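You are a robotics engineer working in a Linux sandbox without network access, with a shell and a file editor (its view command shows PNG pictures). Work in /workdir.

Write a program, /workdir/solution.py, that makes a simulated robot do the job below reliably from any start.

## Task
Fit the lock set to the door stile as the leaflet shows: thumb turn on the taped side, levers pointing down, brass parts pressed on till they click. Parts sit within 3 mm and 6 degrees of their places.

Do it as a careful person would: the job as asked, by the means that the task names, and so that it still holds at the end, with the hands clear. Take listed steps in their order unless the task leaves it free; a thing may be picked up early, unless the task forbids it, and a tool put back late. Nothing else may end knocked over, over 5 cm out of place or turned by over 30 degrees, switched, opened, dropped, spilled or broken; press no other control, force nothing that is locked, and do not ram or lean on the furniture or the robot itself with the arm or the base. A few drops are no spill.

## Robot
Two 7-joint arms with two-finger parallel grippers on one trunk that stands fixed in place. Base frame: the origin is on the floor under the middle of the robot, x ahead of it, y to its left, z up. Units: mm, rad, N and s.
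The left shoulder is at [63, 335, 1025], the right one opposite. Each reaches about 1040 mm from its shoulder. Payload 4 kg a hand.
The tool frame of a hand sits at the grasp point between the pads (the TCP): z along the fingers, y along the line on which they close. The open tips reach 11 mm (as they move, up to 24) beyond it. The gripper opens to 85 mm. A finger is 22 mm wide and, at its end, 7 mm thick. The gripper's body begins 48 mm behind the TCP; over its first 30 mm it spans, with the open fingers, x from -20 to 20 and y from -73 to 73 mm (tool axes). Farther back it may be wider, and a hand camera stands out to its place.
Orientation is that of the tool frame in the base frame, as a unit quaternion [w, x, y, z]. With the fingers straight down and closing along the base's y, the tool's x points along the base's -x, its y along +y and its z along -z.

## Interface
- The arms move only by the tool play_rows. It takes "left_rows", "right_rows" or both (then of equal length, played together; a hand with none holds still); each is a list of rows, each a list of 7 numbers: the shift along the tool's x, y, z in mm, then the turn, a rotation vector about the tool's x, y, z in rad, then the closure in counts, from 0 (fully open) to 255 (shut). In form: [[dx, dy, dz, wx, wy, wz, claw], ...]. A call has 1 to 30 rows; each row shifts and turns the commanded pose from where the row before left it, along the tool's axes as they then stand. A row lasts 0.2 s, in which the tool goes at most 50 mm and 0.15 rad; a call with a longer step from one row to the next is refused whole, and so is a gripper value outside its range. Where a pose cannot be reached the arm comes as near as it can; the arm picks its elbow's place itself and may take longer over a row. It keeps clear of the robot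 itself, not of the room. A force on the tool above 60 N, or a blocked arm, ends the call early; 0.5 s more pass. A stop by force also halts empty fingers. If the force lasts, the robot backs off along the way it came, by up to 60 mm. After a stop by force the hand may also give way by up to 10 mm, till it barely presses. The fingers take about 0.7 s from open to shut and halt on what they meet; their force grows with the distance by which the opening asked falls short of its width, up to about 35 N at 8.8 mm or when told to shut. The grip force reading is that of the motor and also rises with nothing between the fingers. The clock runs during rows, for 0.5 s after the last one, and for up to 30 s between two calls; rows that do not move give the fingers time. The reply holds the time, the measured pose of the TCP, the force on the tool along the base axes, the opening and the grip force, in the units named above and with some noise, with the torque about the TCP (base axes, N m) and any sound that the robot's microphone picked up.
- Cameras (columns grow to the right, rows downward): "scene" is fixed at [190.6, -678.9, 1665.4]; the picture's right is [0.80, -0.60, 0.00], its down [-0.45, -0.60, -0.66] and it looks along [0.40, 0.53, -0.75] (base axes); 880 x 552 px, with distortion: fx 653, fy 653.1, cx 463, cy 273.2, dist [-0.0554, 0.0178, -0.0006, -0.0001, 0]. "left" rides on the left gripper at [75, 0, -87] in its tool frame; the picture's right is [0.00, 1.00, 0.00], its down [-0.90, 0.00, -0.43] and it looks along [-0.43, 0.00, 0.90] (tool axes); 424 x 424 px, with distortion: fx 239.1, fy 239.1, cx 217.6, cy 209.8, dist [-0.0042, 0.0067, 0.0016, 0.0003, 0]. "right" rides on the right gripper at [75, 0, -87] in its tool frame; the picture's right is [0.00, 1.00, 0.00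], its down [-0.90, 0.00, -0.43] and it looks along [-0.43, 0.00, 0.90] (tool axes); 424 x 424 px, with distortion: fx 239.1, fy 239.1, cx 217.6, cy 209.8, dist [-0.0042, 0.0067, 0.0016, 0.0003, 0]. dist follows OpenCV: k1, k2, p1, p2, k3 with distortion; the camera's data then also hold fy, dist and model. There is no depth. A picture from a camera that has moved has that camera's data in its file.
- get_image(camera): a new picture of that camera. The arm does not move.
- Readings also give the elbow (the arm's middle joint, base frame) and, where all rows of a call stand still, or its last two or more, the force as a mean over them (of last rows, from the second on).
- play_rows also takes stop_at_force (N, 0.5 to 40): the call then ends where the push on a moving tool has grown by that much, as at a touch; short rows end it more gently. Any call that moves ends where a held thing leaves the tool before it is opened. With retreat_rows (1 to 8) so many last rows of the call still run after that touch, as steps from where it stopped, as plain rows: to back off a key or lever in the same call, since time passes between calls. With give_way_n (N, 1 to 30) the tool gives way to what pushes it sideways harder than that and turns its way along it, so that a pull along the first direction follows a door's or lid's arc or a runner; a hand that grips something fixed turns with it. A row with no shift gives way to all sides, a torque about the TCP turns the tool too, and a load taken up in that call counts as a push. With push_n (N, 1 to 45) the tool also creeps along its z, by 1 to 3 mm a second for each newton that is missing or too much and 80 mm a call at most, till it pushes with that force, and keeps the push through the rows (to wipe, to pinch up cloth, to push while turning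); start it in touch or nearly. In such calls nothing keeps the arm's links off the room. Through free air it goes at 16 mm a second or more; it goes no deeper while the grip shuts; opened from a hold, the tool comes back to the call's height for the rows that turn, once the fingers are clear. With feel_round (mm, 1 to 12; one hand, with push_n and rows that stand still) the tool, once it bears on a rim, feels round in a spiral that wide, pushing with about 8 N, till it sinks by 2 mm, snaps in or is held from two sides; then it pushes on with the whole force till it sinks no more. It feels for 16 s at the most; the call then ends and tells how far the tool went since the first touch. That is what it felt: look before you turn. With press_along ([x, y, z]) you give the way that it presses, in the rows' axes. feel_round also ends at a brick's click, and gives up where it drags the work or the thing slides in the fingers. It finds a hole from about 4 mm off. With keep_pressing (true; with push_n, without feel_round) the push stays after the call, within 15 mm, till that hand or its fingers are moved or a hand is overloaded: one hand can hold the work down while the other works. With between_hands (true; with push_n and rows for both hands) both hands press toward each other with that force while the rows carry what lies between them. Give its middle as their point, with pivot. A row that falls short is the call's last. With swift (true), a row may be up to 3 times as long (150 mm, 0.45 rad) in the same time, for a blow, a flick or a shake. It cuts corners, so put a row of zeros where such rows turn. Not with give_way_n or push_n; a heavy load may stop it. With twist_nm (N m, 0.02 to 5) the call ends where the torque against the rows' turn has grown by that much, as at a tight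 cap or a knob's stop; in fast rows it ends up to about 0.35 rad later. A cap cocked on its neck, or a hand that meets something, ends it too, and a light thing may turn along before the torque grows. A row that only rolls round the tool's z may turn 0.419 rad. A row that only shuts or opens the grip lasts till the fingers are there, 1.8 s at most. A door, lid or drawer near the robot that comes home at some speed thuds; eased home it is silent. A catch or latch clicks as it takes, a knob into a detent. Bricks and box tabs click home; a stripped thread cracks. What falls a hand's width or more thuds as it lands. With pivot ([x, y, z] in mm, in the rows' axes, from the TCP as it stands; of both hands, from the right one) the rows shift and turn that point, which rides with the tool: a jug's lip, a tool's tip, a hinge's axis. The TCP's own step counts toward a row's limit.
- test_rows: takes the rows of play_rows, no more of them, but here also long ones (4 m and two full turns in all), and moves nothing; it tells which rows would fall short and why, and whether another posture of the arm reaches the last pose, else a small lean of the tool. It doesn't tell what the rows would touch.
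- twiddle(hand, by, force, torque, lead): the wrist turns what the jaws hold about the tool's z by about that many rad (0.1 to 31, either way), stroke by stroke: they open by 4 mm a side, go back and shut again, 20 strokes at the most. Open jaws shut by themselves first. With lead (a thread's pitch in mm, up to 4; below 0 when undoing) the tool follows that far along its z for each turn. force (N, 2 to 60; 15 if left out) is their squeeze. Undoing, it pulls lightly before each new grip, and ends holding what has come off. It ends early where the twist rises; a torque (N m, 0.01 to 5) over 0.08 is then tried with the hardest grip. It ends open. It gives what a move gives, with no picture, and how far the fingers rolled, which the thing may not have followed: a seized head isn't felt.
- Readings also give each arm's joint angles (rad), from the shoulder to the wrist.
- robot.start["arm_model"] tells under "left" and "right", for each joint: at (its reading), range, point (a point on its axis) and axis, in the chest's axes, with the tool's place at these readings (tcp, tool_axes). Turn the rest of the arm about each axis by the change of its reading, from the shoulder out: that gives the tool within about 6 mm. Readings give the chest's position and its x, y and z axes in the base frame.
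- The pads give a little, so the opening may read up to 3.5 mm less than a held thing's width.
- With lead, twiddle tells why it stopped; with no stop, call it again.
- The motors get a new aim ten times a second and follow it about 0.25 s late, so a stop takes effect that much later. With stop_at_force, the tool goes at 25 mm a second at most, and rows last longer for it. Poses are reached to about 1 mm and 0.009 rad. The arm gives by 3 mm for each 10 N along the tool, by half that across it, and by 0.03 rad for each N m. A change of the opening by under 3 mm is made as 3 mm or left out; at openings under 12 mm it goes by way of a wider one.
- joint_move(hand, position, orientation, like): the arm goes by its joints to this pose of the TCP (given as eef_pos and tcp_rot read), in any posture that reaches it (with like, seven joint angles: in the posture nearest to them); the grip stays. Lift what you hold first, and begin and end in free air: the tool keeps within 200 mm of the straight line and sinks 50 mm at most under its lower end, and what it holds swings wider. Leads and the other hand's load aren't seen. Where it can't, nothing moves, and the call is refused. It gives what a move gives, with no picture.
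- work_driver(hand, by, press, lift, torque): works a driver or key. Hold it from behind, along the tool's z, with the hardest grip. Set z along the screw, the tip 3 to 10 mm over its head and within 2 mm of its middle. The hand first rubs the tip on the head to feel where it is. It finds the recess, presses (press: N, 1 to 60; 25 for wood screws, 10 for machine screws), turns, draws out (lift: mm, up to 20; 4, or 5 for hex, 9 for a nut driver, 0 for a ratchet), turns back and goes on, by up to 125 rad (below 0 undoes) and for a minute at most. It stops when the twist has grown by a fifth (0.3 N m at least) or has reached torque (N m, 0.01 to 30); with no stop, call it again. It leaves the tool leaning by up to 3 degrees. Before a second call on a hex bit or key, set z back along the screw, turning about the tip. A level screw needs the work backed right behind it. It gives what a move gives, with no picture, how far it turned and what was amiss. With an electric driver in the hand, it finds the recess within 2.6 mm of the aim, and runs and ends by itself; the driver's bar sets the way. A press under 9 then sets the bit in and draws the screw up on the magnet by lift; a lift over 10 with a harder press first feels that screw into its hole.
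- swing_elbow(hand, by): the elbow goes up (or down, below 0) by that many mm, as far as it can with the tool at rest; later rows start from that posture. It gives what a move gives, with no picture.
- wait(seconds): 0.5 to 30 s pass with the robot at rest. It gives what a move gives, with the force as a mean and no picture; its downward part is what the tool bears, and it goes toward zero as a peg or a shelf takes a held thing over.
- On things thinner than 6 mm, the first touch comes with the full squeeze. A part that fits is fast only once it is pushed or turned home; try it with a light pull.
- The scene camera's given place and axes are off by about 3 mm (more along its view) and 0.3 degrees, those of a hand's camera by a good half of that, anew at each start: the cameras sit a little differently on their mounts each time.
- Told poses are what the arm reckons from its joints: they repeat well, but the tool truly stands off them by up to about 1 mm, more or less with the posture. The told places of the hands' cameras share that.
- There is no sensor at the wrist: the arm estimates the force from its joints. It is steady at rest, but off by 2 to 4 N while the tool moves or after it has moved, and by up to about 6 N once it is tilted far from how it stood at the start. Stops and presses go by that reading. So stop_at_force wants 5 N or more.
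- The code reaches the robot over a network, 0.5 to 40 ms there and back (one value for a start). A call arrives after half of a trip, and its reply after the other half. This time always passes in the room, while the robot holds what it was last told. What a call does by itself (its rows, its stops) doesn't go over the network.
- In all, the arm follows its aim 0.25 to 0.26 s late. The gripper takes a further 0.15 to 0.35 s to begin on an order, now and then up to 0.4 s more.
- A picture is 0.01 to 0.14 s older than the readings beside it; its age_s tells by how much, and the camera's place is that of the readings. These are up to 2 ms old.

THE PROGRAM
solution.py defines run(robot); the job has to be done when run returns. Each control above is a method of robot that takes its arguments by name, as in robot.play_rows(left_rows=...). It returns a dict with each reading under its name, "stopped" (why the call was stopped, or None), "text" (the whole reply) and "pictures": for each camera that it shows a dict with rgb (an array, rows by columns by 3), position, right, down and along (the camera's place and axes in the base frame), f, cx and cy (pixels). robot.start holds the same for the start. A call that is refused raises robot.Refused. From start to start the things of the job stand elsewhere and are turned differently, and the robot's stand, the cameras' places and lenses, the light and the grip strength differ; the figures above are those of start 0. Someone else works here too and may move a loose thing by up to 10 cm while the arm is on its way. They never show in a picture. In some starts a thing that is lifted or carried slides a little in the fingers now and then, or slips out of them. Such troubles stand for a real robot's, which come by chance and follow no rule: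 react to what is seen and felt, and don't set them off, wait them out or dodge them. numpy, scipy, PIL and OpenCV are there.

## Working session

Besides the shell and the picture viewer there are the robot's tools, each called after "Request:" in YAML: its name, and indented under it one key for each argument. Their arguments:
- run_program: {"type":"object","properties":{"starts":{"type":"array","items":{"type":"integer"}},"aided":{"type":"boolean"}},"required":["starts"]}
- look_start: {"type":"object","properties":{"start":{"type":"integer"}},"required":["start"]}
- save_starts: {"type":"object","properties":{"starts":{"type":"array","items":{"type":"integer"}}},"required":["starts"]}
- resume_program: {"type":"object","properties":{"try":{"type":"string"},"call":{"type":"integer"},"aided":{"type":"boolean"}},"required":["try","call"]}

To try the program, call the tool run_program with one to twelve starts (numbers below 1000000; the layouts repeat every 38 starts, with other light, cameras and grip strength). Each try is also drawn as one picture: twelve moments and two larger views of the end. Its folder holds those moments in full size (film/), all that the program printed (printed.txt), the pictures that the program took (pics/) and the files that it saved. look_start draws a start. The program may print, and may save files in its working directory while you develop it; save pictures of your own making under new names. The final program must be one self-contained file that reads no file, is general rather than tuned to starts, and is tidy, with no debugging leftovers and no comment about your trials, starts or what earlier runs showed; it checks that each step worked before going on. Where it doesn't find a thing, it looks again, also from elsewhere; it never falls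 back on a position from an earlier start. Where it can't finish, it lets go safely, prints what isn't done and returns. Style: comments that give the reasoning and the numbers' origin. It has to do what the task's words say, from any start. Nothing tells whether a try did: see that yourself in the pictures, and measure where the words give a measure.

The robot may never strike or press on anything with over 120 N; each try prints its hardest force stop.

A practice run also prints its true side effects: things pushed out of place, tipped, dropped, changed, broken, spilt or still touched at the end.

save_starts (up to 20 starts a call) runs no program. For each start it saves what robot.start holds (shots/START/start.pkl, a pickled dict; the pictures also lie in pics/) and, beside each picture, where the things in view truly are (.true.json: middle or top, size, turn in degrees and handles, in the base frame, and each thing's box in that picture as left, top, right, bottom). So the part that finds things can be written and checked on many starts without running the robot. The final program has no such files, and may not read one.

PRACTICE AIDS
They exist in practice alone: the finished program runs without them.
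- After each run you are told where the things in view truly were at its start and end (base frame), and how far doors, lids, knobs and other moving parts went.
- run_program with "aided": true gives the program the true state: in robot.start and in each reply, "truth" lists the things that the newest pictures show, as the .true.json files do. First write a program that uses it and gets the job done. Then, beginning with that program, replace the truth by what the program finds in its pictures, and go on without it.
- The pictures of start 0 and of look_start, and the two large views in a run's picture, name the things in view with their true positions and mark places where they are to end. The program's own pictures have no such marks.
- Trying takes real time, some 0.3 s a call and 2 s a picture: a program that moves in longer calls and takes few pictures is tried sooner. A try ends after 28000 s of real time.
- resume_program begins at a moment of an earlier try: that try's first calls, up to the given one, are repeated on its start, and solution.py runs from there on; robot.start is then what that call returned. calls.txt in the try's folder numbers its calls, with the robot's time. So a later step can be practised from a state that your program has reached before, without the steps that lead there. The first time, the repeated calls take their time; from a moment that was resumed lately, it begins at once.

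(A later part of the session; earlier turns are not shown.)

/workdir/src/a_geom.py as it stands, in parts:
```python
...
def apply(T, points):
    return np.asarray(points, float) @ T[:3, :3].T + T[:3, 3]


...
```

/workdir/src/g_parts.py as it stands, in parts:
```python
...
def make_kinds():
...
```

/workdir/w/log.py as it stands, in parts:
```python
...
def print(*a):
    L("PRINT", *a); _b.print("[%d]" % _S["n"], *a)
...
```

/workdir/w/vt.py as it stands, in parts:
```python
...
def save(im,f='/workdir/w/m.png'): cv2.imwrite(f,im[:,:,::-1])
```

Request:
run_program:
  starts: [581,582,583,584,585,586,587,588,589,590,591,592]
  aided: true

```text
start 581: the program ran to its end; ended at 1174 s after 743 calls; force stops 0; side effects: none; picture: runs/061_start581/film.png
truly, at the start (base frame, mm): mortise lock middle [597.0, 402.0, 799.0], turned -90.0 degrees; long spindle middle [494.0, -334.0, 764.0], turned -108.0 degrees; short spindle middle [437.0, -315.0, 763.0], turned -108.0 degrees; lock faceplate middle [551.0, -352.0, 761.0], turned -18.0 degrees; lever rose middle [632.0, 165.0, 745.0], turned 157.0 degrees; lever rose middle [395.0, -134.0, 745.0], turned -20.0 degrees; red indicator middle [759.0, 272.0, 750.0], turned 125.0 degrees; thumb turn middle [356.0, 94.0, 758.0], turned 106.0 degrees; door lever middle [602.0, 287.0, 749.0], turned -145.0 degrees; door lever middle [519.0, -79.0, 749.0], turned 174.0 degrees; parts rest middle [499.0, -335.0, 750.0], turned -108.0 degrees; leaflet middle [802.0, -128.0, 873.0], turned -90.0 degrees
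truly, at the end (base frame, mm): mortise lock middle [570.0, 50.0, 887.0], turned -90.0 degrees; long spindle middle [531.0, 49.0, 863.0], turned 90.0 degrees; lock faceplate middle [570.0, 50.0, 919.0], turned -90.0 degrees; lever rose middle [531.0, 77.0, 863.0], turned 0.0 degrees; lever rose middle [531.0, 23.0, 863.0], turned 0.0 degrees; red indicator middle [609.0, 83.0, 863.0], turned 0.0 degrees; thumb turn middle [609.0, 9.0, 863.0], turned -4.0 degrees; door lever middle [531.0, 111.0, 818.0], turned -2.0 degrees; door lever middle [531.0, -11.0, 818.0], turned 1.0 degrees; parts rest middle [499.0, -335.0, 750.0], turned -108.0 degrees; lock holder middle [597.0, 402.0, 760.0], turned -90.0 degrees
[743] The lock set is fitted.
time 1174.3 calls 743 cpu 86

start 582: the program ran to its end; ended at 1277 s after 833 calls; force stops 0; side effects: none; picture: runs/061_start582/film.png
truly, at the start (base frame, mm): mortise lock middle [737.0, 359.0, 799.0], turned -105.0 degrees; long spindle middle [552.0, -403.0, 764.0], turned -109.0 degrees; short spindle middle [495.0, -384.0, 763.0], turned -109.0 degrees; lock faceplate middle [609.0, -422.0, 761.0], turned -19.0 degrees; lever rose middle [467.0, 202.0, 745.0], turned 64.0 degrees; lever rose middle [420.0, -176.0, 745.0], turned 165.0 degrees; red indicator middle [629.0, 248.0, 750.0], turned 53.0 degrees; thumb turn middle [437.0, -78.0, 758.0], turned 144.0 degrees; door lever middle [596.0, 143.0, 749.0], turned 171.0 degrees; door lever middle [614.0, -99.0, 749.0], turned -166.0 degrees
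truly, at the end (base frame, mm): mortise lock middle [620.0, 0.0, 887.0], turned -90.0 degrees; long spindle middle [581.0, 1.0, 863.0], turned 90.0 degrees; lock faceplate middle [620.0, 0.0, 919.0], turned -90.0 degrees; lever rose middle [581.0, 27.0, 863.0], turned 180.0 degrees; lever rose middle [581.0, -27.0, 863.0], turned 180.0 degrees; red indicator middle [659.0, 33.0, 863.0], turned 0.0 degrees; thumb turn middle [659.0, -41.0, 863.0], turned -67.0 degrees; door lever middle [581.0, 61.0, 818.0], turned -1.0 degrees; door lever middle [581.0, -61.0, 818.0], turned 1.0 degrees; parts rest middle [557.0, -405.0, 750.0], turned -109.0 degrees
[833] The lock set is fitted.
time 1277.3 calls 833 cpu 85

start 583: the program ran to its end; ended at 600 s after 208 calls; force stops 0; side effects: none; picture: runs/061_start583/film.png
truly, at the start (base frame, mm): mortise lock middle [647.0, 294.0, 799.0], turned -112.0 degrees; long spindle middle [601.0, -495.0, 764.0], turned -116.0 degrees; short spindle middle [547.0, -468.0, 763.0], turned -116.0 degrees; lock faceplate middle [654.0, -521.0, 761.0], turned -26.0 degrees; lever rose middle [499.0, -54.0, 745.0], turned 106.0 degrees; lever rose middle [596.0, -256.0, 745.0], turned 37.0 degrees; red indicator middle [532.0, 119.0, 750.0], turned -15.0 degrees; thumb turn middle [563.0, -366.0, 758.0], turned -167.0 degrees; door lever middle [698.0, 86.0, 749.0], turned 152.0 degrees; door lever middle [707.0, -280.0, 749.0], turned -169.0 degrees
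truly, at the end (base frame, mm): mortise lock middle [795.0, 28.0, 760.0], turned -51.0 degrees; long spindle middle [601.0, -495.0, 764.0], turned -116.0 degrees; short spindle middle [547.0, -468.0, 763.0], turned -116.0 degrees; lock faceplate middle [654.0, -521.0, 761.0], turned -26.0 degrees; lever rose middle [499.0, -54.0, 745.0], turned 106.0 degrees; lever rose middle [596.0, -256.0, 745.0], turned 37.0 degrees; red indicator middle [532.0, 119.0, 750.0], turned -15.0 degrees; thumb turn middle [563.0, -366.0, 758.0], turned -167.0 degrees; door lever middle [697.0, 87.0, 749.0], turned 152.0 degrees; door lever middle [707.0, -280.0, 749.0], turned -169.0 degrees
[26] lock: it slipped out of the fingers
[33] lock: no hand can get at it
[36] lock: no hand can get at it
[57] lock: no hand can get at it
[91] lock: the fingers shut to 0 mm, not to 3
[137] lock: no hand can get at it
[207] lock: it wasn't found
[207] Stopped: the lock couldn't be fitted
[208] Not done: lock, long spindle, short spindle, faceplate, indicator, thumb turn, right rose, left rose, right lever, left lever
time 600.2 calls 208 cpu 298

start 584: the program ran to its end; ended at 1185 s after 762 calls; force stops 0; side effects: none; picture: runs/061_start584/film.png
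truly, at the start (base frame, mm): mortise lock middle [678.0, 357.0, 799.0], turned -60.0 degrees; long spindle middle [548.0, -460.0, 764.0], turned -82.0 degrees; short spindle middle [488.0, -468.0, 763.0], turned -82.0 degrees; lock faceplate middle [607.0, -451.0, 761.0], turned 8.0 degrees; lever rose middle [656.0, 180.0, 745.0], turned -79.0 degrees; lever rose middle [476.0, -158.0, 745.0], turned 28.0 degrees; red indicator middle [487.0, 305.0, 750.0], turned 26.0 degrees; thumb turn middle [429.0, -272.0, 758.0], turned 110.0 degrees; door lever middle [586.0, 39.0, 749.0], turned -144.0 degrees; door lever middle [620.0, -163.0, 749.0], turned -171.0 degrees
truly, at the end (base frame, mm): mortise lock middle [570.0, -50.0, 887.0], turned -90.0 degrees; long spindle middle [531.0, -51.0, 863.0], turned 90.0 degrees; lock faceplate middle [570.0, -50.0, 919.0], turned -90.0 degrees; lever rose middle [531.0, -23.0, 863.0], turned 0.0 degrees; lever rose middle [531.0, -77.0, 863.0], turned 0.0 degrees; red indicator middle [609.0, -17.0, 863.0], turned 0.0 degrees; thumb turn middle [609.0, -91.0, 863.0], turned 179.0 degrees; door lever middle [532.0, 11.0, 818.0], turned -1.0 degrees; door lever middle [531.0, -111.0, 818.0], turned 178.0 degrees; parts rest middle [553.0, -459.0, 750.0], turned -82.0 degrees
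[762] The lock set is fitted.
time 1184.8 calls 762 cpu 92

start 585: the program ran to its end; ended at 1948 s after 1024 calls; force stops 0; side effects: none; picture: runs/061_start585/film.png
truly, at the start (base frame, mm): mortise lock middle [561.0, 515.0, 799.0], turned -92.0 degrees; long spindle middle [576.0, -239.0, 764.0], turned -74.0 degrees; short spindle middle [518.0, -255.0, 763.0], turned -74.0 degrees; lock faceplate middle [633.0, -223.0, 761.0], turned 16.0 degrees; lever rose middle [387.0, 230.0, 745.0], turned -169.0 degrees; lever rose middle [621.0, 240.0, 745.0], turned -126.0 degrees; red indicator middle [601.0, 378.0, 750.0], turned -144.0 degrees; thumb turn middle [615.0, -19.0, 758.0], turned 77.0 degrees; door lever middle [492.0, 284.0, 749.0], turned 176.0 degrees; door lever middle [512.0, -71.0, 749.0], turned 165.0 degrees; lock holder middle [561.0, 515.0, 760.0], turned -92.0 degrees
truly, at the end (base frame, mm): 
[509] right rose: it slipped out of the fingers
[1023] Stopped: the right rose couldn't be fitted
[1024] Not done: right rose, right lever, left lever
time 1948.3 calls 1024 cpu 263

start 586: the program ran to its end; ended at 1378 s after 831 calls; force stops 0; side effects: none; picture: runs/061_start586/film.png
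truly, at the start (base frame, mm): mortise lock middle [648.0, 383.0, 799.0], turned -63.0 degrees; long spindle middle [564.0, -348.0, 764.0], turned -102.0 degrees; short spindle middle [505.0, -335.0, 763.0], turned -102.0 degrees; lock faceplate middle [623.0, -360.0, 761.0], turned -12.0 degrees; lever rose middle [481.0, 413.0, 745.0], turned 114.0 degrees; lever rose middle [383.0, -19.0, 745.0], turned -164.0 degrees; red indicator middle [708.0, 188.0, 750.0], turned 61.0 degrees; thumb turn middle [410.0, 122.0, 758.0], turned 1.0 degrees; door lever middle [516.0, 155.0, 749.0], turned 145.0 degrees; door lever middle [493.0, -142.0, 749.0], turned 161.0 degrees; lock holder middle [648.0, 383.0, 760.0], turned -63.0 degrees
truly, at the end (base frame, mm): mortise lock middle [570.0, 50.0, 887.0], turned -90.0 degrees; lock faceplate middle [570.0, 50.0, 919.0], turned -90.0 degrees; lever rose middle [531.0, 77.0, 863.0], turned 0.0 degrees; lever rose middle [531.0, 23.0, 863.0], turned -1.0 degrees; red indicator middle [609.0, 83.0, 863.0], turned 180.0 degrees; thumb turn middle [609.0, 9.0, 863.0], turned 178.0 degrees; door lever middle [531.0, 111.0, 818.0], turned -1.0 degrees; door lever middle [532.0, -11.0, 818.0], turned 0.0 degrees; parts rest middle [569.0, -349.0, 750.0], turned -102.0 degrees
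[30] lock: it slipped out of the fingers
[610] left lever: it slipped out of the fingers
[638] left lever: it slipped out of the fingers
[830] The lock set is fitted.
time 1378.1 calls 830 cpu 111

start 587: the program ran to its end; ended at 1127 s after 712 calls; force stops 0; side effects: none; picture: runs/061_start587/film.png
truly, at the start (base frame, mm): mortise lock middle [653.0, 258.0, 799.0], turned -105.0 degrees; long spindle middle [441.0, -503.0, 764.0], turned -55.0 degrees; short spindle middle [392.0, -537.0, 763.0], turned -55.0 degrees; lock faceplate middle [490.0, -469.0, 761.0], turned 35.0 degrees; lever rose middle [717.0, 11.0, 745.0], turned -166.0 degrees; lever rose middle [645.0, -337.0, 745.0], turned -175.0 degrees; red indicator middle [591.0, 90.0, 750.0], turned 169.0 degrees; thumb turn middle [548.0, -259.0, 758.0], turned -125.0 degrees; door lever middle [365.0, 54.0, 749.0], turned 148.0 degrees; door lever middle [393.0, -320.0, 749.0], turned 169.0 degrees
truly, at the end (base frame, mm): mortise lock middle [520.0, -100.0, 887.0], turned -90.0 degrees; lock faceplate middle [520.0, -100.0, 919.0], turned -90.0 degrees; lever rose middle [481.0, -73.0, 863.0], turned 0.0 degrees; lever rose middle [481.0, -127.0, 863.0], turned 0.0 degrees; red indicator middle [559.0, -67.0, 863.0], turned 0.0 degrees; thumb turn middle [559.0, -140.0, 863.0], turned 179.0 degrees; door lever middle [481.0, -39.0, 818.0], turned -1.0 degrees; door lever middle [481.0, -160.0, 818.0], turned 2.0 degrees; parts rest middle [445.0, -500.0, 750.0], turned -55.0 degrees
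[712] The lock set is fitted.
time 1126.6 calls 712 cpu 89

start 588: the program ran to its end; ended at 1961 s after 1061 calls; force stops 0; side effects: none; picture: runs/061_start588/film.png
truly, at the start (base frame, mm): mortise lock middle [684.0, 236.0, 799.0], turned -94.0 degrees; long spindle middle [549.0, -441.0, 764.0], turned -110.0 degrees; short spindle middle [493.0, -421.0, 763.0], turned -110.0 degrees; lock faceplate middle [606.0, -461.0, 761.0], turned -20.0 degrees; lever rose middle [381.0, 27.0, 745.0], turned -106.0 degrees; lever rose middle [630.0, -16.0, 745.0], turned -82.0 degrees; red indicator middle [528.0, 42.0, 750.0], turned -78.0 degrees; thumb turn middle [576.0, -198.0, 758.0], turned -107.0 degrees; door lever middle [512.0, 151.0, 749.0], turned 171.0 degrees; door lever middle [597.0, -302.0, 749.0], turned 175.0 degrees; lock holder middle [684.0, 236.0, 760.0], turned -94.0 degrees
truly, at the end (base frame, mm): 
[151] long spindle: it slipped out of the fingers
[400] thumb turn: it slipped out of the fingers
[490] right rose: it slipped out of the fingers
[570] right rose: it doesn't go in
[631] right rose: it doesn't go in
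[638] right rose: it slipped out of the fingers
[812] right rose: it slipped out of the fingers
[915] right rose: it slipped out of the fingers
[971] right rose: it slipped out of the fingers
[1059] Stopped: the right rose couldn't be fitted
[1060] Not done: right rose, left rose, right lever, left lever
time 1960.6 calls 1060 cpu 285

start 589: the program ran to its end; ended at 2022 s after 1175 calls; force stops 0; side effects: none; picture: runs/061_start589/film.png
truly, at the start (base frame, mm): mortise lock middle [454.0, 435.0, 799.0], turned -63.0 degrees; long spindle middle [390.0, -321.0, 764.0], turned -81.0 degrees; short spindle middle [331.0, -331.0, 763.0], turned -81.0 degrees; lock faceplate middle [450.0, -312.0, 761.0], turned 9.0 degrees; lever rose middle [413.0, 188.0, 745.0], turned 113.0 degrees; lever rose middle [550.0, 111.0, 745.0], turned 1.0 degrees; red indicator middle [359.0, 37.0, 750.0], turned 34.0 degrees; thumb turn middle [440.0, -152.0, 758.0], turned 169.0 degrees; door lever middle [532.0, 192.0, 749.0], turned -177.0 degrees; door lever middle [567.0, -81.0, 749.0], turned 178.0 degrees; parts rest middle [395.0, -321.0, 750.0], turned -81.0 degrees
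truly, at the end (base frame, mm): mortise lock middle [520.0, 50.0, 887.0], turned -90.0 degrees; lock faceplate middle [520.0, 50.0, 919.0], turned -90.0 degrees; lever rose middle [481.0, 77.0, 863.0], turned -180.0 degrees; lever rose middle [481.0, 23.0, 863.0], turned 0.0 degrees; red indicator middle [559.0, 83.0, 863.0], turned -180.0 degrees; thumb turn middle [559.0, 9.0, 863.0], turned -23.0 degrees; door lever middle [481.0, 111.0, 818.0], turned -177.0 degrees; door lever middle [482.0, -11.0, 818.0], turned 0.0 degrees; lock holder middle [452.0, 439.0, 760.0], turned -62.0 degrees; parts rest middle [395.0, -321.0, 750.0], turned -81.0 degrees
[22] lock: it slipped out of the fingers
[460] right rose: it slipped out of the fingers
[637] left rose: it slipped out of the fingers
[699] left rose: it slipped out of the fingers
[852] left lever: it slipped out of the fingers
[896] left lever: it slipped out of the fingers
[1069] right lever: it slipped out of the fingers
[1174] The lock set is fitted.
time 2022.0 calls 1174 cpu 212

start 590: the program ran to its end; ended at 1211 s after 757 calls; force stops 0; side effects: none; picture: runs/061_start590/film.png
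truly, at the start (base frame, mm): mortise lock middle [516.0, 281.0, 799.0], turned -68.0 degrees; long spindle middle [539.0, -384.0, 764.0], turned -90.0 degrees; short spindle middle [479.0, -384.0, 763.0], turned -90.0 degrees; lock faceplate middle [599.0, -384.0, 761.0], turned 0.0 degrees; lever rose middle [616.0, -149.0, 745.0], turned -65.0 degrees; lever rose middle [603.0, 33.0, 745.0], turned -45.0 degrees; red indicator middle [691.0, 46.0, 750.0], turned -52.0 degrees; thumb turn middle [495.0, -506.0, 758.0], turned 144.0 degrees; door lever middle [437.0, 100.0, 749.0], turned 149.0 degrees; door lever middle [479.0, -221.0, 749.0], turned -145.0 degrees; lock holder middle [516.0, 281.0, 760.0], turned -68.0 degrees
truly, at the end (base frame, mm): mortise lock middle [570.0, -50.0, 887.0], turned -90.0 degrees; long spindle middle [531.0, -50.0, 863.0], turned 90.0 degrees; lock faceplate middle [570.0, -50.0, 919.0], turned -90.0 degrees; lever rose middle [531.0, -77.0, 863.0], turned -180.0 degrees; lever rose middle [531.0, -23.0, 863.0], turned -180.0 degrees; red indicator middle [609.0, -17.0, 863.0], turned -180.0 degrees; thumb turn middle [609.0, -91.0, 863.0], turned -178.0 degrees; door lever middle [532.0, 11.0, 818.0], turned 0.0 degrees; door lever middle [531.0, -111.0, 818.0], turned 2.0 degrees; lock holder middle [516.0, 280.0, 760.0], turned -68.0 degrees; parts rest middle [544.0, -384.0, 750.0], turned -90.0 degrees
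[757] The lock set is fitted.
time 1211.3 calls 757 cpu 88

start 591: the program ran to its end; ended at 1223 s after 775 calls; force stops 0; side effects: none; picture: runs/061_start591/film.png
truly, at the start (base frame, mm): mortise lock middle [491.0, 349.0, 799.0], turned -61.0 degrees; long spindle middle [563.0, -411.0, 764.0], turned -125.0 degrees; short spindle middle [514.0, -376.0, 763.0], turned -125.0 degrees; lock faceplate middle [612.0, -445.0, 761.0], turned -35.0 degrees; lever rose middle [387.0, -55.0, 745.0], turned 28.0 degrees; lever rose middle [513.0, -152.0, 745.0], turned 127.0 degrees; red indicator middle [610.0, 9.0, 750.0], turned 104.0 degrees; thumb turn middle [384.0, -162.0, 758.0], turned -22.0 degrees; door lever middle [412.0, 85.0, 749.0], turned -172.0 degrees; door lever middle [507.0, -254.0, 749.0], turned -179.0 degrees
truly, at the end (base frame, mm): mortise lock middle [569.0, -50.0, 887.0], turned -90.0 degrees; lock faceplate middle [569.0, -50.0, 919.0], turned -90.0 degrees; lever rose middle [531.0, -23.0, 863.0], turned -180.0 degrees; lever rose middle [531.0, -77.0, 863.0], turned 0.0 degrees; red indicator middle [609.0, -17.0, 863.0], turned 0.0 degrees; thumb turn middle [609.0, -91.0, 863.0], turned -18.0 degrees; door lever middle [531.0, 11.0, 818.0], turned -178.0 degrees; door lever middle [532.0, -111.0, 818.0], turned 0.0 degrees; lock holder middle [491.0, 349.0, 760.0], turned -61.0 degrees; parts rest middle [567.0, -414.0, 750.0], turned -125.0 degrees
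[157] long spindle: it slipped out of the fingers
[775] The lock set is fitted.
time 1222.7 calls 775 cpu 95

start 592: the program ran to its end; ended at 1292 s after 768 calls; force stops 0; side effects: none; picture: runs/061_start592/film.png
truly, at the start (base frame, mm): mortise lock middle [655.0, 283.0, 799.0], turned -108.0 degrees; long spindle middle [549.0, -404.0, 764.0], turned -96.0 degrees; short spindle middle [489.0, -397.0, 763.0], turned -96.0 degrees; lock faceplate middle [609.0, -410.0, 761.0], turned -6.0 degrees; lever rose middle [695.0, -151.0, 745.0], turned 38.0 degrees; lever rose middle [814.0, -188.0, 745.0], turned -112.0 degrees; red indicator middle [664.0, 40.0, 750.0], turned 86.0 degrees; thumb turn middle [492.0, -44.0, 758.0], turned 153.0 degrees; door lever middle [516.0, 148.0, 749.0], turned 173.0 degrees; door lever middle [522.0, -203.0, 749.0], turned -148.0 degrees
truly, at the end (base frame, mm): mortise lock middle [670.0, -50.0, 887.0], turned -90.0 degrees; long spindle middle [631.0, -51.0, 863.0], turned 90.0 degrees; lock faceplate middle [670.0, -50.0, 919.0], turned -90.0 degrees; lever rose middle [524.0, 51.0, 745.0], turned -74.0 degrees; lever rose middle [814.0, -188.0, 745.0], turned -112.0 degrees; red indicator middle [709.0, -17.0, 863.0], turned 0.0 degrees; thumb turn middle [709.0, -91.0, 863.0], turned -1.0 degrees; door lever middle [516.0, 148.0, 749.0], turned 173.0 degrees; door lever middle [522.0, -203.0, 749.0], turned -148.0 degrees; parts rest middle [554.0, -404.0, 750.0], turned -96.0 degrees
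[431] left rose: it slipped out of the fingers
[506] left rose: the fingers shut to 0 mm, not to 50
[523] left rose: the fingers shut to 0 mm, not to 50
[565] left rose: the fingers shut to 0 mm, not to 50
[581] left rose: the fingers shut to 0 mm, not to 50
[623] left rose: the fingers shut to 0 mm, not to 50
[643] left rose: the fingers shut to 0 mm, not to 50
[685] left rose: the fingers shut to 0 mm, not to 50
[705] left rose: the fingers shut to 0 mm, not to 50
[754] left rose: the fingers shut to 0 mm, not to 50
[766] Stopped: the left rose couldn't be fitted
[768] Not done: right rose, left rose, right lever, left lever
time 1292.4 calls 768 cpu 156
```

```bash
cd /workdir
sed -n '/left rose: it slipped/,$p' runs/061_start592/log.txt | grep -v -E "travel|sight stile" | cut -c1-190 | head -75
```

```text
 431   695  PRINT left rose: it slipped out of the fingers
 431   695  recover 
 435   699  find [622.8  85.9 865.7]
 440   708   sight rose 0 [651.9   7.7] 0.71
 440   708  find -> (array([651.9,   7.7]), 0, [([652.0, 8.0, 745.0], -149.0, 180), ([814.0, -188.0, 745.0], -112.0, 0)])
 440   708  pick 
 440   708   pick -> 1.3 left #11 z[-0.1 -0.5 -0.8]
 443   719    sight rose 0 [654.4  10.8] 0.50
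 443   719    sight rose 0 [654.7  10.4] 0.55
 443   719    sight rose 0 [554.8 135.6] 0.24
 443   719   refresh -> ('pic59', (array([654.7,  10.4, 739.9]), -10), [([652.0, 8.0, 745.0], -149.0, 180), ([814.0, -188.0, 745.0], -112.0, 0)])
 447   723    sight rose 0 [654.5  12.7] 0.50
 447   723   refresh -> ('pic60', (array([654.5,  12.7, 741.9]), -21), [([652.0, 8.0, 745.0], -149.0, 180), ([814.0, -188.0, 745.0], -112.0, 0)])
 449   728   creep -> False left at [654.8  17.8 766.2] F[ 1.7 -0.3  3.5] w62.0
 457   736   grasp -> width 49.1 F[-1.8  0.7  4.4] off [0.  0.  0.2] [0.  0.1 0. ]
 461   741  pick -> left w50 #29
 461   741  set_down 
 461   741   pick -> 7.3 right #30 z[ 0.6  0.  -0.8]
 464   762   creep -> True [-107.1  189.3 -124.6] [-11.9 -89.6  11.6] F[ 4.1 -2.8 -0. ] w48.0 [('l', -51.0), ('s', -50.0)]
 465   763   creep -> True [-106.3  189.1 -124.7] [-12.  -89.5  11.7] F[ 2.9 -3.2 -0.5] w48.0 [('l', -51.0), ('s', -50.0)]
 467   767  pick 
 467   767   pick -> 7.3 right #30 z[ 0.6  0.  -0.8]
 473   790    sight rose 1 [517.   46.9] 0.67
 473   790    sight lever 0 [510.9 148.6] 0.50
 473   790    sight rose 1 [517.   46.8] 0.68
 473   790    sight rose 1 [562.9 138.9] 0.21
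 473   790    sight rose 1 [587.9 278.5] 0.13
 473   790    sight rose 1 [823.5 347.4] 0.10
 473   790   refresh -> ('pic62', (array([517. ,  46.8, 740.5]), 0), [])
 477   795    sight rose 1 [516.9  46.9] 0.54
 477   795   refresh -> ('pic63', (array([516.9,  46.9, 740.7]), -10), [])
 479   799   creep -> False right at [511.9  46.1 765.9] F[-1.2 -2.6  0.1] w62.4
 490   810   grasp -> width 48.8 F[ 0.  -1.9  1.3] off [0.3 0.  0.1] [0.  0.1 0. ]
 494   814  pick -> right w50 #30
 494   814  hand_over 
 500   826   held_pose pic65 w48.8 off [1.4 0.6 1.8] [-0.   0.6  0. ] [0.71, 0.7] err [-4.2 -1.3  0.5] tilt 82/81
 503   831   creep -> False left at [677.  210.4 955.1] F[-1.   2.4 -0.8] w62.4
 506   839  PRINT left rose: the fingers shut to 0 mm, not to 50
 506   839  recover 
 510   844  hand_over 
 516   854   held_pose pic66 w48.8 off [2.2 0.4 3. ] [-0.9  2.3  0.6] [0.7, 0.72] err [-5.3 -1.4 -1.1] tilt 79/79
 519   859   creep -> False left at [676.1 212.7 955.8] F[2.7 2.6 1. ] w62.4
 523   863  PRINT left rose: the fingers shut to 0 mm, not to 50
 523   863  recover 
 527   868  set_down 
 527   868   pick -> 7.3 right #30 z[ 0.5  0.3 -0.8]
 533   887   creep -> True [-111.   190.2 -124.8] [-90.6 -52.1  90.5] F[-0.3  1.1  2.6] w48.8 [('l', -51.0), ('s', -50.0)]
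 534   888   creep -> False [-111.4  189.2 -124.7] [-90.6 -52.3  90.7] F[3.1 2.4 2.5] w48.8 [('l', -51.0), ('s', -50.0)]
 536   892  pick 
 536   892   pick -> 7.3 right #30 z[ 0.5  0.3 -0.8]
 540   901    sight rose 1 [520.9  51. ] 0.67
 540   901    sight lever 0 [515.5 148.5] 0.49
 540   901    sight rose 1 [520.8  51.1] 0.67
 540   901    sight rose 1 [488.1 174.6] 0.19
 540   901    sight rose 1 [589.9 271. ] 0.15
 540   901    sight rose 1 [554.7 159. ] 0.17
 540   901   refresh -> ('pic67', (array([520.8,  51.1, 740.3]), 0), [])
 544   906    sight rose 1 [520.3  51. ] 0.55
 544   906   refresh -> ('pic68', (array([520.3,  51. , 740.8]), 0), [])
 546   910   creep -> False right at [516.3  49.  765.7] F[ 0.1 -2.1  0.3] w62.4
 549   914   grasp -> width 48.8 F[ 0.5 -0.8  1.5] off [ 0.4  0.  -0.1] [0. 0. 0.]
 553   918  pick -> right w50 #30
 553   918  hand_over 
 558   929   held_pose pic70 w48.8 off [0.3 0.6 2. ] [-0.1  1.2  0.1] [0.73, 0.74] err [-4.1 -1.6 -1. ] tilt 81/81
 561   934   creep -> False left at [677.7 210.9 953.7] F[0.7 2.7 1.8] w62.4
 565   938  PRINT left rose: the fingers shut to 0 mm, not to 50
 565   938  recover 
 569   943  hand_over 
 575   953   held_pose pic71 w48.8 off [0.6 1.  2.1] [0.  1.6 0. ] [0.71, 0.74] err [-4.5 -2.1 -0.7] tilt 80/80
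 578   959   creep -> False left at [677.5 210.5 954.8] F[ 0.9  3.5 -1.2] w62.4
 581   962  PRINT left rose: the fingers shut to 0 mm, not to 50
 581   962  recover 
 585   966  set_down 
 585   966   pick -> 7.3 right #30 z[ 0.5  0.3 -0.8]
 591   984   creep -> False [-112.7  189.5 -124.3] [-90.5 -52.1  91.1] F[3.8 1.1 2.3] w48.8 [('l', -51.0), ('s', -50.0)]
```

```bash
cd /workdir/w && ls ../runs/061_start592/pics | grep png | sed -n '58,70p' | tr '\n' ' '; cat > g592.py <<'E'
from dev import *
k=make_kinds()['rose']
for i in (11,29,30): 
    g=k.grips[i]; print(i,g.final,g.cost,g.T[:3,3],g.T[:3,2],g.T[:3,1])
print([ (i,g.final,round(g.cost,2)) for i,g in enumerate(k.grips)])
V=pickle.load(open('../runs/061_start592/views.pkl','rb'))
for n in (65,66):
    v=V[n]; print(v['n'],v['arm'],v['tool'][:3,3],v['tool'][:3,2],v['tool'][:3,1],[ (q['centre'],q['yaw'],q['tilt']) for q in v['truth'] if 'rose' in q['name']])
C=pickle.load(open('../runs/061_start592/cases.pkl','rb'))
for c in C:
    if c['pic'] in (65,66):
        at=c['tool']@c['out']; print('seen',apply(at,(0,0,5)),at[:3,2],'nominal',apply(c['tool']@c['held'],(0,0,5)),'giver z',c['tool'][:3,2],'y',c['tool'][:3,1],c['truth'])
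E
python g592.py; grep -n "hand_over" -A7 ../runs/061_start592/log.txt | sed -n 1,14p | cut -c1-200; grep -n "ROSE\b" -A3 ../src/d_models.py; grep -n "def tip_reach" -A8 ../src/d_models.py
```

```text
453_left.png 459_left.png 463_left.png 487_left.png 490_left.png 495_left.png 509_left.png 522_right.png 526_right.png 544_right.png 550_left.png 567_left.png 592_right.png 11 True 0.6080000000000001 [ 5.03  0.   25.25] [-0.56  0.   -0.83] [ 0. -1.  0.]
29 False 0.6080000000000001 [ -5.03   0.   -15.25] [0.56 0.   0.83] [ 0. -1.  0.]
30 False 0.6080000000000001 [  5.03   0.   -15.25] [-0.56  0.    0.83] [0. 1. 0.]
[(0, True, 0.0), (1, True, 0.0), (2, True, 0.14), (3, True, 0.34), (4, True, 0.34), (5, True, 0.14), (6, True, 0.28), (7, True, 0.48), (8, True, 0.48), (9, True, 0.28), (10, True, 0.41), (11, True, 0.61), (12, True, 0.61), (13, True, 0.41), (14, True, 1.04), (15, True, 1.24), (16, True, 1.24), (17, True, 1.04), (18, False, 0.0), (19, False, 0.0), (20, False, 0.14), (21, False, 0.34), (22, False, 0.34), (23, False, 0.14), (24, False, 0.28), (25, False, 0.48), (26, False, 0.48), (27, False, 0.28), (28, False, 0.41), (29, False, 0.61), (30, False, 0.61), (31, False, 0.41), (32, False, 1.04), (33, False, 1.24), (34, False, 1.24), (35, False, 1.04)]
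500 left [661.38 280.8  981.78] [ 0.2  -0.92 -0.33] [-0.94 -0.08 -0.32] [([681.0, 190.0, 947.0], -166.0, 82), ([814.0, -188.0, 745.0], -112.0, 0)]
516 left [661.36 281.61 981.65] [ 0.2  -0.92 -0.34] [-0.94 -0.08 -0.33] [([681.0, 190.0, 947.0], -163.0, 79), ([814.0, -188.0, 745.0], -112.0, 0)]
seen [679.81 191.18 951.07] [-0.14  0.98  0.15] nominal [679.69 189.17 950.3 ] giver z [ 0.19  0.92 -0.34] y [0.83 0.03 0.56] ([681.0, 190.0, 947.0], -166.0, 82)
seen [679.53 193.11 951.43] [-0.14  0.97  0.18] nominal [679.77 189.67 949.85] giver z [ 0.19  0.92 -0.34] y [0.83 0.03 0.56] ([681.0, 190.0, 947.0], -163.0, 79)
307: 494   814  hand_over 
308- 496   820   travel -> right [680. 168. 951.] q[-0.1  1.5 -1.4  1.2  0.6  0.4  1.5]
309- 498   825   travel -> left [661. 282. 980.] q[-0.9  1.2 -1.1  1.3 -0.2  1.1  2.1]
310- 500   826   held_pose pic65 w48.8 off [1.4 0.6 1.8] [-0.   0.6  0. ] [0.71, 0.7] err [-4.2 -1.3  0.5] tilt 82/81
311- 503   831   creep -> False left at [677.  210.4 955.1] F[-1.   2.4 -0.8] w62.4
312- 506   839  PRINT left rose: the fingers shut to 0 mm, not to 50
313- 506   839  recover 
314: 510   844  hand_over 
315- 511   847   travel -> left [ 380.  390. 1150.] q[-1.4  0.3 -1.5  1.5  0.3  1.6  2.5]
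316- 512   848   travel -> right [680. 168. 951.] q[-0.1  1.5 -1.4  1.2  0.6  0.4  1.5]
317- 514   853   travel -> left [661. 282. 981.] q[-0.9  1.2 -1.1  1.3 -0.2  1.1  2.1]
318- 516   854   held_pose pic66 w48.8 off [2.2 0.4 3. ] [-0.9  2.3  0.6] [0.7, 0.72] err [-5.3 -1.4 -1.1] tilt 79/79
319- 519   859   creep -> False left at [676.1 212.7 955.8] F[2.7 2.6 1. ] w62.4
320- 523   863  PRINT left rose: the fingers shut to 0 mm, not to 50
126:ROSE = [Rod((0, 0, 0), (0, 0, 9.4), 25.1), Ring((0, 0, 10), Z, 6.3)]
127-INDICATOR = [Rod((0, 0, 0), (0, 0, 9.2), 20.1), Rod((0, 0, 9), (0, 0, 20.6), 11.8, rims=(1,)),
128-             Ring((0, 0, 21), Z, 9.3)]
129-THUMB_TURN = [Rod((0, 0, 0), (0, 0, 9.2), 20.1), Rod((0, 0, 9), (0, 0, 19.6), 8.8, rims=(1,)),
20:def tip_reach(width):
21-    """How far the finger tips stand beyond the TCP: they swing on 57 mm links, from 11 to 24 mm."""
22-    return np.sqrt(57.15 ** 2 - (width / 2 - 4.9) ** 2) - 32.6
23-
24-
25-def hand_shape(width):
26-    """What the gripper hides from a camera at an opening."""
27-    half, tip = width / 2, tip_reach(width)
28-    parts = [Box((-12, 12), (-16, 16), (-90, -48)), Box((-15, 15), (-40, 40), (-90, -53))]
```

```bash
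cd /workdir && python -c "
from PIL import Image
ims=[Image.open(f'runs/061_start592/pics/{n}.png').convert('RGB') for n in ['490_left','522_right','526_right','544_right','550_left','567_left']]
W=Image.new('RGB',(424*3,424*2))
for i,im in enumerate(ims): W.paste(im,((i%3)*424,(i//3)*424))
W.save('/tmp/m.png')
"; sed -n 28,62p src/d_models.py
```

```text
    parts = [Box((-12, 12), (-16, 16), (-90, -48)), Box((-15, 15), (-40, 40), (-90, -53))]
    for side in (1, -1):
        knuckle = np.array([0, side * (half + 7.8), tip - 44])
        link = aim(knuckle, (0, side * 12.7, -77) - knuckle, X)
        parts += [Box((-11, 11), (side * half, side * (half + 7)), (tip - 38, tip)),
                  Box((-8, 8), (side * (half + 6), side * (half + 14)), (tip - 38, tip - 5)),
                  Box((-18, 18), (-7, 7), (-7, 57), link),
                  Box((-14, 14), (side * (half + 10), side * 75), (-90, tip - 36))]
    return parts


# What else of a hand stands in the way of the other hand's camera: its body, camera and module.
HAND_BODY = [Rod((0, 0, -75), (0, 0, -330), 42), Box((-57, 97), (-23, 23), (-120, -80)),
             Box((0, 80), (-55, 55), (-170, -140))]
WRIST_BALLS = np.array([(0, 0, -230, 39), (0, 0, -265, 39)], float)


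def finger_balls(width):
    """The fingers as balls (x, y, z, radius in the tool frame), for keeping clear."""
    half, tip, balls = width / 2, tip_reach(width), []
    for side in (1, -1):
        balls += [(x, side * (half + 3.5), tip - z, 3.5) for x in (-7.5, 0, 7.5) for z in (3.5, 12, 22, 34)]
        balls += [(0, side * (half + 7), tip - z, 8) for z in (13, 24, 34)]
    return np.array(balls, float)


def palm_balls(width):
    """The rest of the hand: knuckles, body, camera and wrist."""
    half, tip = width / 2, tip_reach(width)
    balls = [(0, 0, z, 39) for z in (-125, -160, -195)] + [(80, 0, -98, 22), (-43, 0, -102, 23), (0, 0, -68, 20)]
    for side in (1, -1):
        balls += [(x, side * (half + y), tip - 47, 9) for x in (-9, 9) for y in (8, 23)]
        balls += [(0, side * 58, -68 - 0.2 * width, 14), (0, side * 28, -80, 20), (57, side * 30, -158, 26)]
    return np.vstack([balls, WRIST_BALLS])
```

View /tmp/m.png

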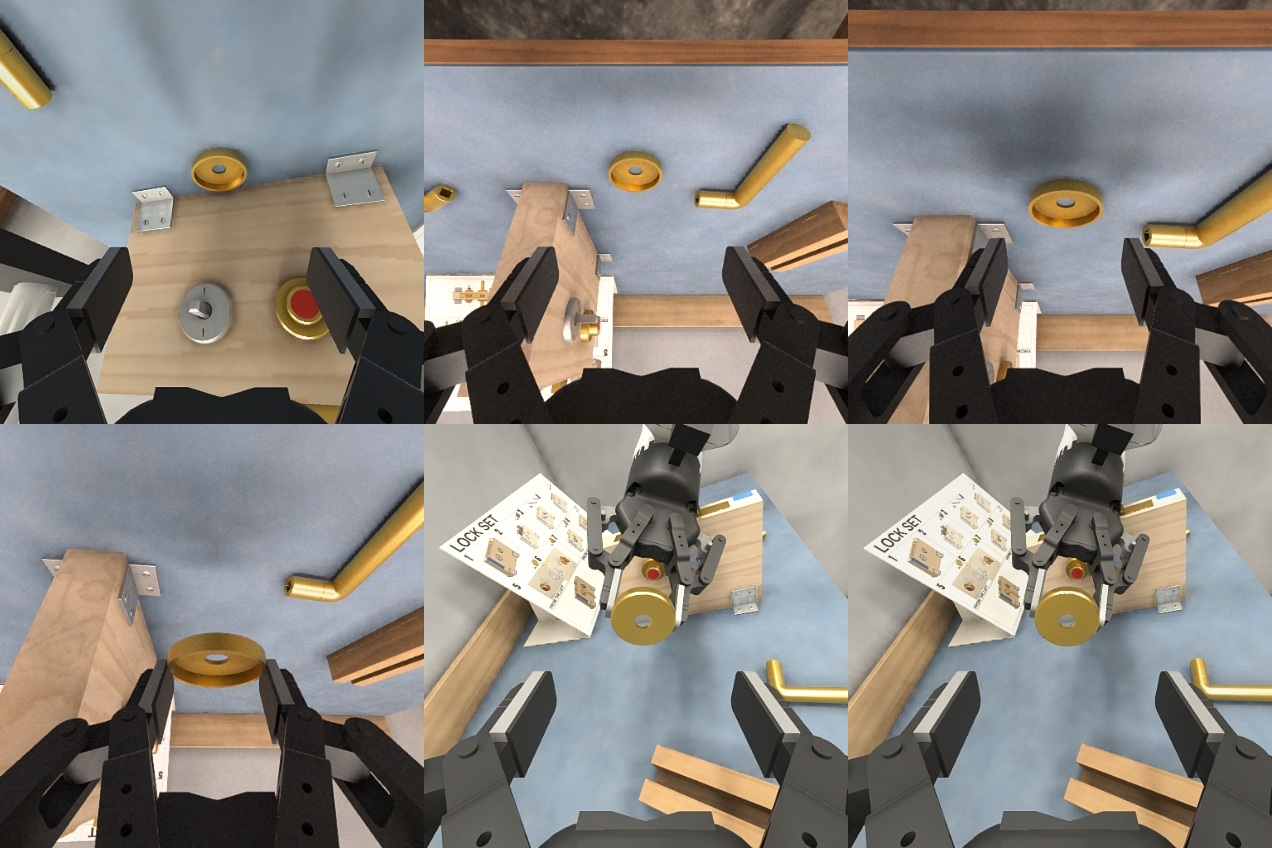

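```bash
cd /workdir && sed -n '/right rose: it slipped/,$p' runs/061_start585/log.txt | grep -v -E "travel|sight stile|sight .* 0\.[0-3][0-9]$|sight lever" | cut -c1-175 | head -48; echo ...; sed -n '/right rose: it slipped/,$p' runs/061_start585/log.txt | grep -E "^ *[0-9]+ +[0-9]+  (pick ->|set_down|hand_over|insert|find ->)" | cut -c1-60 | awk '{printf "%s %s %s %s %s| ", $1,$3,$5,$6,$7}'
```

```text
 509   794  PRINT right rose: it slipped out of the fingers
 509   794  recover 
 513   797  find [637.4 -79.7 897.2]
 517   802   sight rose 0 [ 605.7 -119. ] 0.75
 517   802  find -> (array([ 605.7, -119. ]), 0, [([606.0, -120.0, 745.0], -63.0, 180), ([531.0, 127.0, 863.0], -180.0, 90)])
 517   802  pick 
 517   802   pick -> 0.7 right #3 z[-0.2 -0.  -1. ]
 520   810    sight rest 0 [ 579.8 -237.9] 0.71
 520   810    sight rose 0 [ 606.8 -120. ] 0.61
 520   810    sight rose 0 [ 606.8 -120. ] 0.62
 520   810   refresh -> ('pic68', (array([ 606.8, -120. ,  739.6]), -1), [([606.0, -120.0, 745.0], -63.0, 180), ([531.0, 127.0, 863.0], -180.0, 90)])
 524   815    sight rose 0 [ 606.6 -120.4] 0.51
 524   815   refresh -> ('pic69', (array([ 606.6, -120.4,  739.5]), -18), [([606.0, -120.0, 745.0], -63.0, 180), ([531.0, 127.0, 863.0], -180.0, 90)])
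 526   819   creep -> False right at [ 607.  -120.6  763.6] F[-1.8 -0.7 -0.3] w62.4
 529   823   grasp -> width 48.8 F[-1.8  2.   4.1] off [0.4 0.  0.1] [ 0.  -0.2  0. ]
 533   827  pick -> right w50 #21
 533   827  set_down 
 533   827   pick -> 7.9 left #33 z[ 0.4  0.6 -0.7]
 536   853   creep -> False [-114.9 -111.7 -126.2] [-11.6 -89.2  11.6] F[ 0.3 -0.1 -1.2] w48.8 [('l', 101.0), ('s', 100.0)]
 538   857  pick 
 538   857   pick -> 7.9 left #33 z[ 0.4  0.6 -0.7]
 544   886    sight rose 1 [418.2  -7.8] 0.58
 544   886    sight rose 1 [418.2  -7.8] 0.60
 544   886   refresh -> ('pic71', (array([418.2,  -7.8, 740.1]), 10), [([420.0, -4.0, 745.0], -180.0, 180), ([531.0, 127.0, 863.0], -180.0, 90)])
 548   890    sight rose 1 [418.4  -7.3] 0.55
 548   890   refresh -> ('pic72', (array([418.4,  -7.3, 739.7]), 20), [([420.0, -4.0, 745.0], -180.0, 180), ([531.0, 127.0, 863.0], -180.0, 90)])
 550   894   creep -> False left at [413.  -13.8 764.2] F[-0.1  0.9 -2.6] w62.4
 553   898   grasp -> width 49.2 F[-1.2  0.3  0.8] off [0.2 0.  0.1] [ 0.  -0.2  0. ]
 557   902  pick -> left w50 #15
 557   902  set_down 
 557   902   pick -> 0.7 right #3 z[ 0.   0.2 -1. ]
 560   909   creep -> False [-124.8 -111.2 -126. ] [-57.8  76.1 -58.1] F[-1.2 -0.9  0.7] w49.2 [('l', 101.0), ('s', 100.0)]
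 562   912  pick 
 562   912   pick -> 0.7 right #3 z[ 0.   0.2 -1. ]
 568   937    sight rose 0 [422.7  -6.1] 0.57
 568   937    sight rose 0 [422.6  -6.1] 0.57
 568   937   refresh -> ('pic74', (array([422.6,  -6.1, 739.5]), 1), [([423.0, -4.0, 745.0], 146.0, 180), ([531.0, 127.0, 863.0], -180.0, 90)])
 572   941    sight rose 0 [423.1  -5.4] 0.50
 572   941   refresh -> ('pic75', (array([423.1,  -5.4, 738.9]), 4), [([423.0, -4.0, 745.0], 146.0, 180), ([531.0, 127.0, 863.0], -180.0, 90)])
 574   946   creep -> False right at [423.   -6.4 763.2] F[-1.2 -1.2 -0.3] w62.8
 585   956   grasp -> width 50.0 F[-2.5  1.7  2.1] off [0.3 0.  0.4] [ 0.  -0.1  0. ]
 589   960  pick -> right w50 #21
 589   960  set_down 
 589   960   pick -> 7.9 left #33 z[ 0.4  0.6 -0.7]
 592   970   creep -> False [-115.6 -111.7 -125.7] [-11.7 -89.2  11.5] F[ 0.4 -1.3 -1.9] w50.0 [('l', 101.0), ('s', 100.0)]
 594   974  pick 
 594   974   pick -> 7.9 left #33 z[ 0.4  0.6 -0.7]
 600  1003    sight rose 1 [418.7  -6.7] 0.57
...
517 find (array([ 605.7, -119.| 533 pick right w50 #21| 533 set_down   | 557 pick left w50 #15| 557 set_down   | 589 pick right w50 #21| 589 set_down   | 621 pick left w50 #15| 621 set_down   | 647 pick right w50 #21| 647 set_down   | 674 pick left w50 #15| 674 set_down   | 707 pick right w50 #21| 707 set_down   | 731 pick left w50 #15| 731 set_down   | 756 pick right w50 #21| 756 set_down   | 780 pick left w50 #15| 780 set_down   | 805 pick right w50 #21| 805 set_down   | 837 pick left w50 #15| 837 set_down   | 863 pick right w50 #21| 863 set_down   | 887 pick left w50 #15| 887 set_down   | 912 pick right w50 #21| 912 set_down   | 944 pick left w50 #15| 944 set_down   | 969 pick right w50 #21| 969 set_down   | 993 pick left w50 #15| 993 set_down   | 1018 pick right w50 #21|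 1018 set_down   | 
```

```bash
cd /workdir && sed -n '/right rose: it slipped/,$p' runs/061_start588/log.txt | grep -E "PRINT|^ *[0-9]+ +[0-9]+  (pick ->|set_down|hand_over|insert|find)|held_pose" | sed -E 's/\(\[630[^)]*\)//; s/\[-?0\.[0-9]*, [^]]*\]//' | cut -c1-150 | head -50
```

```text
 490   788  PRINT right rose: it slipped out of the fingers
 493   790  find [ 683.9  -93.2 1008.7]
 497   805  find -> (array([776.7, -63. ]), 0, [([381.0, 27.0, 745.0], -106.0, 0), ([778.0, -63.0, 745.0], 68.0, 180)])
 523   852  pick -> right w50 #2
 523   852  insert right w50 #2
 535   871   held_pose pic72 w49.9 off [ 0.  -0.   0.7] [ 0. -0.  0.]  err [-0.4 -0.3 -0.3] tilt 90/90
 540   874   held_pose pic74 w49.9 off [-0.5 -0.   0.2] [0.  1.6 0. ]  err [-0.5 -0.2  0.1] tilt 90/89
 570   949  PRINT right rose: it doesn't go in
 575   956  insert right w50 #2
 587   972   held_pose pic78 w49.6 off [ 0.6 -0.   0.3] [0.  0.3 0. ]  err [-0.4 -0.3 -1.5] tilt 90/91
 592   975   held_pose pic80 w49.6 off [-0.5 -0.  -1. ] [0.  2.4 0. ]  err [-0.6 -0.2  0.3] tilt 91/89
 631  1057  PRINT right rose: it doesn't go in
 636  1064  set_down 
 638  1074  PRINT right rose: it slipped out of the fingers
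 642  1078  find [ 502.  -309.1  859.5]
 646  1083  find -> (array([ 496.6, -291. ]), 0, [([381.0, 27.0, 745.0], -106.0, 0), ([498.0, -292.0, 745.0], 45.0, 180)])
 663  1106  pick -> right w50 #21
 663  1106  set_down 
 688  1190  pick -> left w50 #15
 688  1190  set_down 
 714  1240  pick -> right w50 #21
 714  1240  set_down 
 739  1300  pick -> left w50 #15
 739  1300  set_down 
 765  1351  pick -> right w50 #21
 765  1351  set_down 
 790  1408  pick -> left w50 #15
 790  1408  set_down 
 812  1455  PRINT right rose: it slipped out of the fingers
 817  1461  find [ 420.3 -206.   808.6]
 821  1466  find -> (array([ 419. , -203.9]), 0, [([381.0, 27.0, 745.0], -106.0, 0), ([420.0, -205.0, 745.0], -70.0, 180)])
 837  1487  pick -> right w50 #21
 837  1487  set_down 
 862  1545  pick -> left w50 #15
 862  1545  set_down 
 887  1593  pick -> right w50 #21
 887  1593  set_down 
 912  1654  pick -> left w50 #15
 912  1654  set_down 
 915  1660  PRINT right rose: it slipped out of the fingers
 920  1666  find [ 413.3 -198.2  773.7]
 927  1680  find -> (array([ 418.5, -204.1]), 1, [])
 950  1727  pick -> left w50 #15
 950  1727  set_down 
 971  1774  PRINT right rose: it slipped out of the fingers
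 976  1780  find [ 418.1 -205.2  809. ]
 980  1785  find -> (array([ 417.7, -203.2]), 0, [([381.0, 27.0, 745.0], -106.0, 0), ([418.0, -204.0, 745.0], -113.0, 180)])
 996  1810  pick -> right w50 #21
 996  1810  set_down 
1026  1881  pick -> left w50 #15
```

```bash
cd /workdir && sed -n '/lock: it slipped/,$p' runs/061_start583/log.txt | grep -E "PRINT|pick ->|find|refresh|grasp|creep" | cut -c1-170 | head -30; sed -n '1,/lock: it slipped/p' runs/061_start583/log.txt | tail -8 | cut -c1-200
```

```text
  26    67  PRINT lock: it slipped out of the fingers
  29    70  find [ 700.6 -101.2 1090.5]
  33    74  find -> (array([796.5,  26.8]), 3, [([795.0, 28.0, 760.0], -51.0, 84)])
  33    74   pick -> None
  33    74  PRINT lock: no hand can get at it
  33    74  find [796.5  26.8 742.7]
  36    82  find -> (array([796. ,  23.9]), 3, [([795.0, 28.0, 760.0], -51.0, 84)])
  36    82   pick -> None
  36    82  PRINT lock: no hand can get at it
  36    82  find [796.   23.9 742.2]
  42   100  find -> (array([657.7, 279.4]), 3, [([795.0, 28.0, 760.0], -51.0, 84)])
  42   100   pick -> 18.0 left #16 z[-0.2 -0.2 -1. ]
  45   108   refresh -> ('pic11', None, [([795.0, 28.0, 760.0], -51.0, 84)])
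  45   108  pick -> -
  45   108  find [657.7 279.4 743.8]
  57   138  find -> (array([794.4,  27.2]), 3, [([795.0, 28.0, 760.0], -51.0, 84)])
  57   138   pick -> None
  57   138  PRINT lock: no hand can get at it
  57   138  find [794.4  27.2 742.9]
  72   187  find -> (array([ 636. , -499.6]), 3, [([795.0, 28.0, 760.0], -51.0, 84)])
  72   187   pick -> 9.4 right #25 z[ 0.1  0.2 -1. ]
  76   202   refresh -> ('pic21', (array([ 580.5, -484.5,  732.9]), -116), [([795.0, 28.0, 760.0], -51.0, 84)])
  76   202  pick -> -
  76   202   pick -> 9.4 right #31 z[-0.  -0.2 -1. ]
  79   219   refresh -> ('pic22', (array([ 577.8, -488.4,  750.4]), 64), [([795.0, 28.0, 760.0], -51.0, 84)])
  79   219  pick -> -
  79   219   pick -> 9.2 right #37 z[ 0. -0. -1.]
  82   228   refresh -> ('pic23', (array([ 576.5, -490.1,  748.7]), 64), [([795.0, 28.0, 760.0], -51.0, 84)])
  86   237   refresh -> ('pic24', (array([ 576.2, -489.7,  741.2]), 64), [([795.0, 28.0, 760.0], -51.0, 84)])
  88   242   creep -> False right at [ 636.7 -431.3  765.2] F[ 0.3 -0.8  0.1] w14.5
  15    50   refresh -> ('pic5', (array([646.8, 291.6, 740.1]), -22), [([647.0, 294.0, 799.0], -112.0, 0)])
  17    54   creep -> False left at [674.5 280.  857. ] F[-0.6  2.1  1.9] w21.4
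  20    57   grasp -> width 9.9 F[0.2 3.9 1.7] off [-0.6  0.   0.3] [0.  0.1 0. ]
  22    60  pick -> left w10 #11
  22    60  insert left w10 #11
  23    65   travel -> left [ 700.  -43. 1091.] q[ 0.5  0.8 -0.5  0.8  0.8  1.2 -0.9]
  26    67   # left play_rows thud stopped in row 3 (left hand): the held thing left the tool; the commanded pose is now the measured one
  26    67  PRINT lock: it slipped out of the fingers
```

```bash
cd /workdir && grep -E "survey ->" runs/061_start583/log.txt | cut -c1-120; sed -n '/lock: it slipped/,$p' runs/061_start583/log.txt | grep -E "sight lock" | awk '$NF>0.4' | cut -c1-60 | head -14; ls runs/061_start583/pics | grep png | sed -n '7,12p' | tr '\n' ' '; python -c "
from PIL import Image
import glob
fs=sorted(glob.glob('runs/061_start583/pics/*.png'))
ims=[Image.open(f).convert('RGB') for f in fs[9:11]]+[Image.open(sorted(glob.glob('runs/061_start583/film/*.png'))[-1]).convert('RGB').resize((676,424))]
W=Image.new('RGB',(424*2+676,424))
for i,im in enumerate(ims): W.paste(im,(i*424,0))
W.save('/tmp/m.png')
"
```

```text
   7    18 survey -> [ 670.6 -102.5  921. ] [ 0.1  0.  -0.1] leaflet [ 875.5 -289.9] lock[646.4 289.5] long spindle[ 599
  33    74   sight lock 2 [796.3  28.9] 0.42
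  33    74   sight lock 3 [796.5  26.8] 0.51
  36    82   sight lock 3 [796.   23.9] 0.43
  39    88   sight lock 3 [796.1  23.8] 0.41
  42   100   sight lock 2 [794.7  25.5] 0.45
  42   100   sight lock 3 [794.7  25.4] 0.51
  57   138   sight lock 3 [794.4  27.2] 0.45
  60   147   sight lock 3 [796.1  23.8] 0.42
  66   168   sight lock 2 [795.6  25.8] 0.41
  66   168   sight lock 3 [795.5  25.8] 0.48
 158   440   sight lock 3 [795.9  34. ] 0.41
 164   460   sight lock 2 [797.2  24.7] 0.42
 164   460   sight lock 3 [797.1  25.2] 0.50
 191   541   sight lock 3 [794.7  29.9] 0.45
015_left.png 019_left.png 032_left.png 041_left.png 045_left.png 049_left.png 
```

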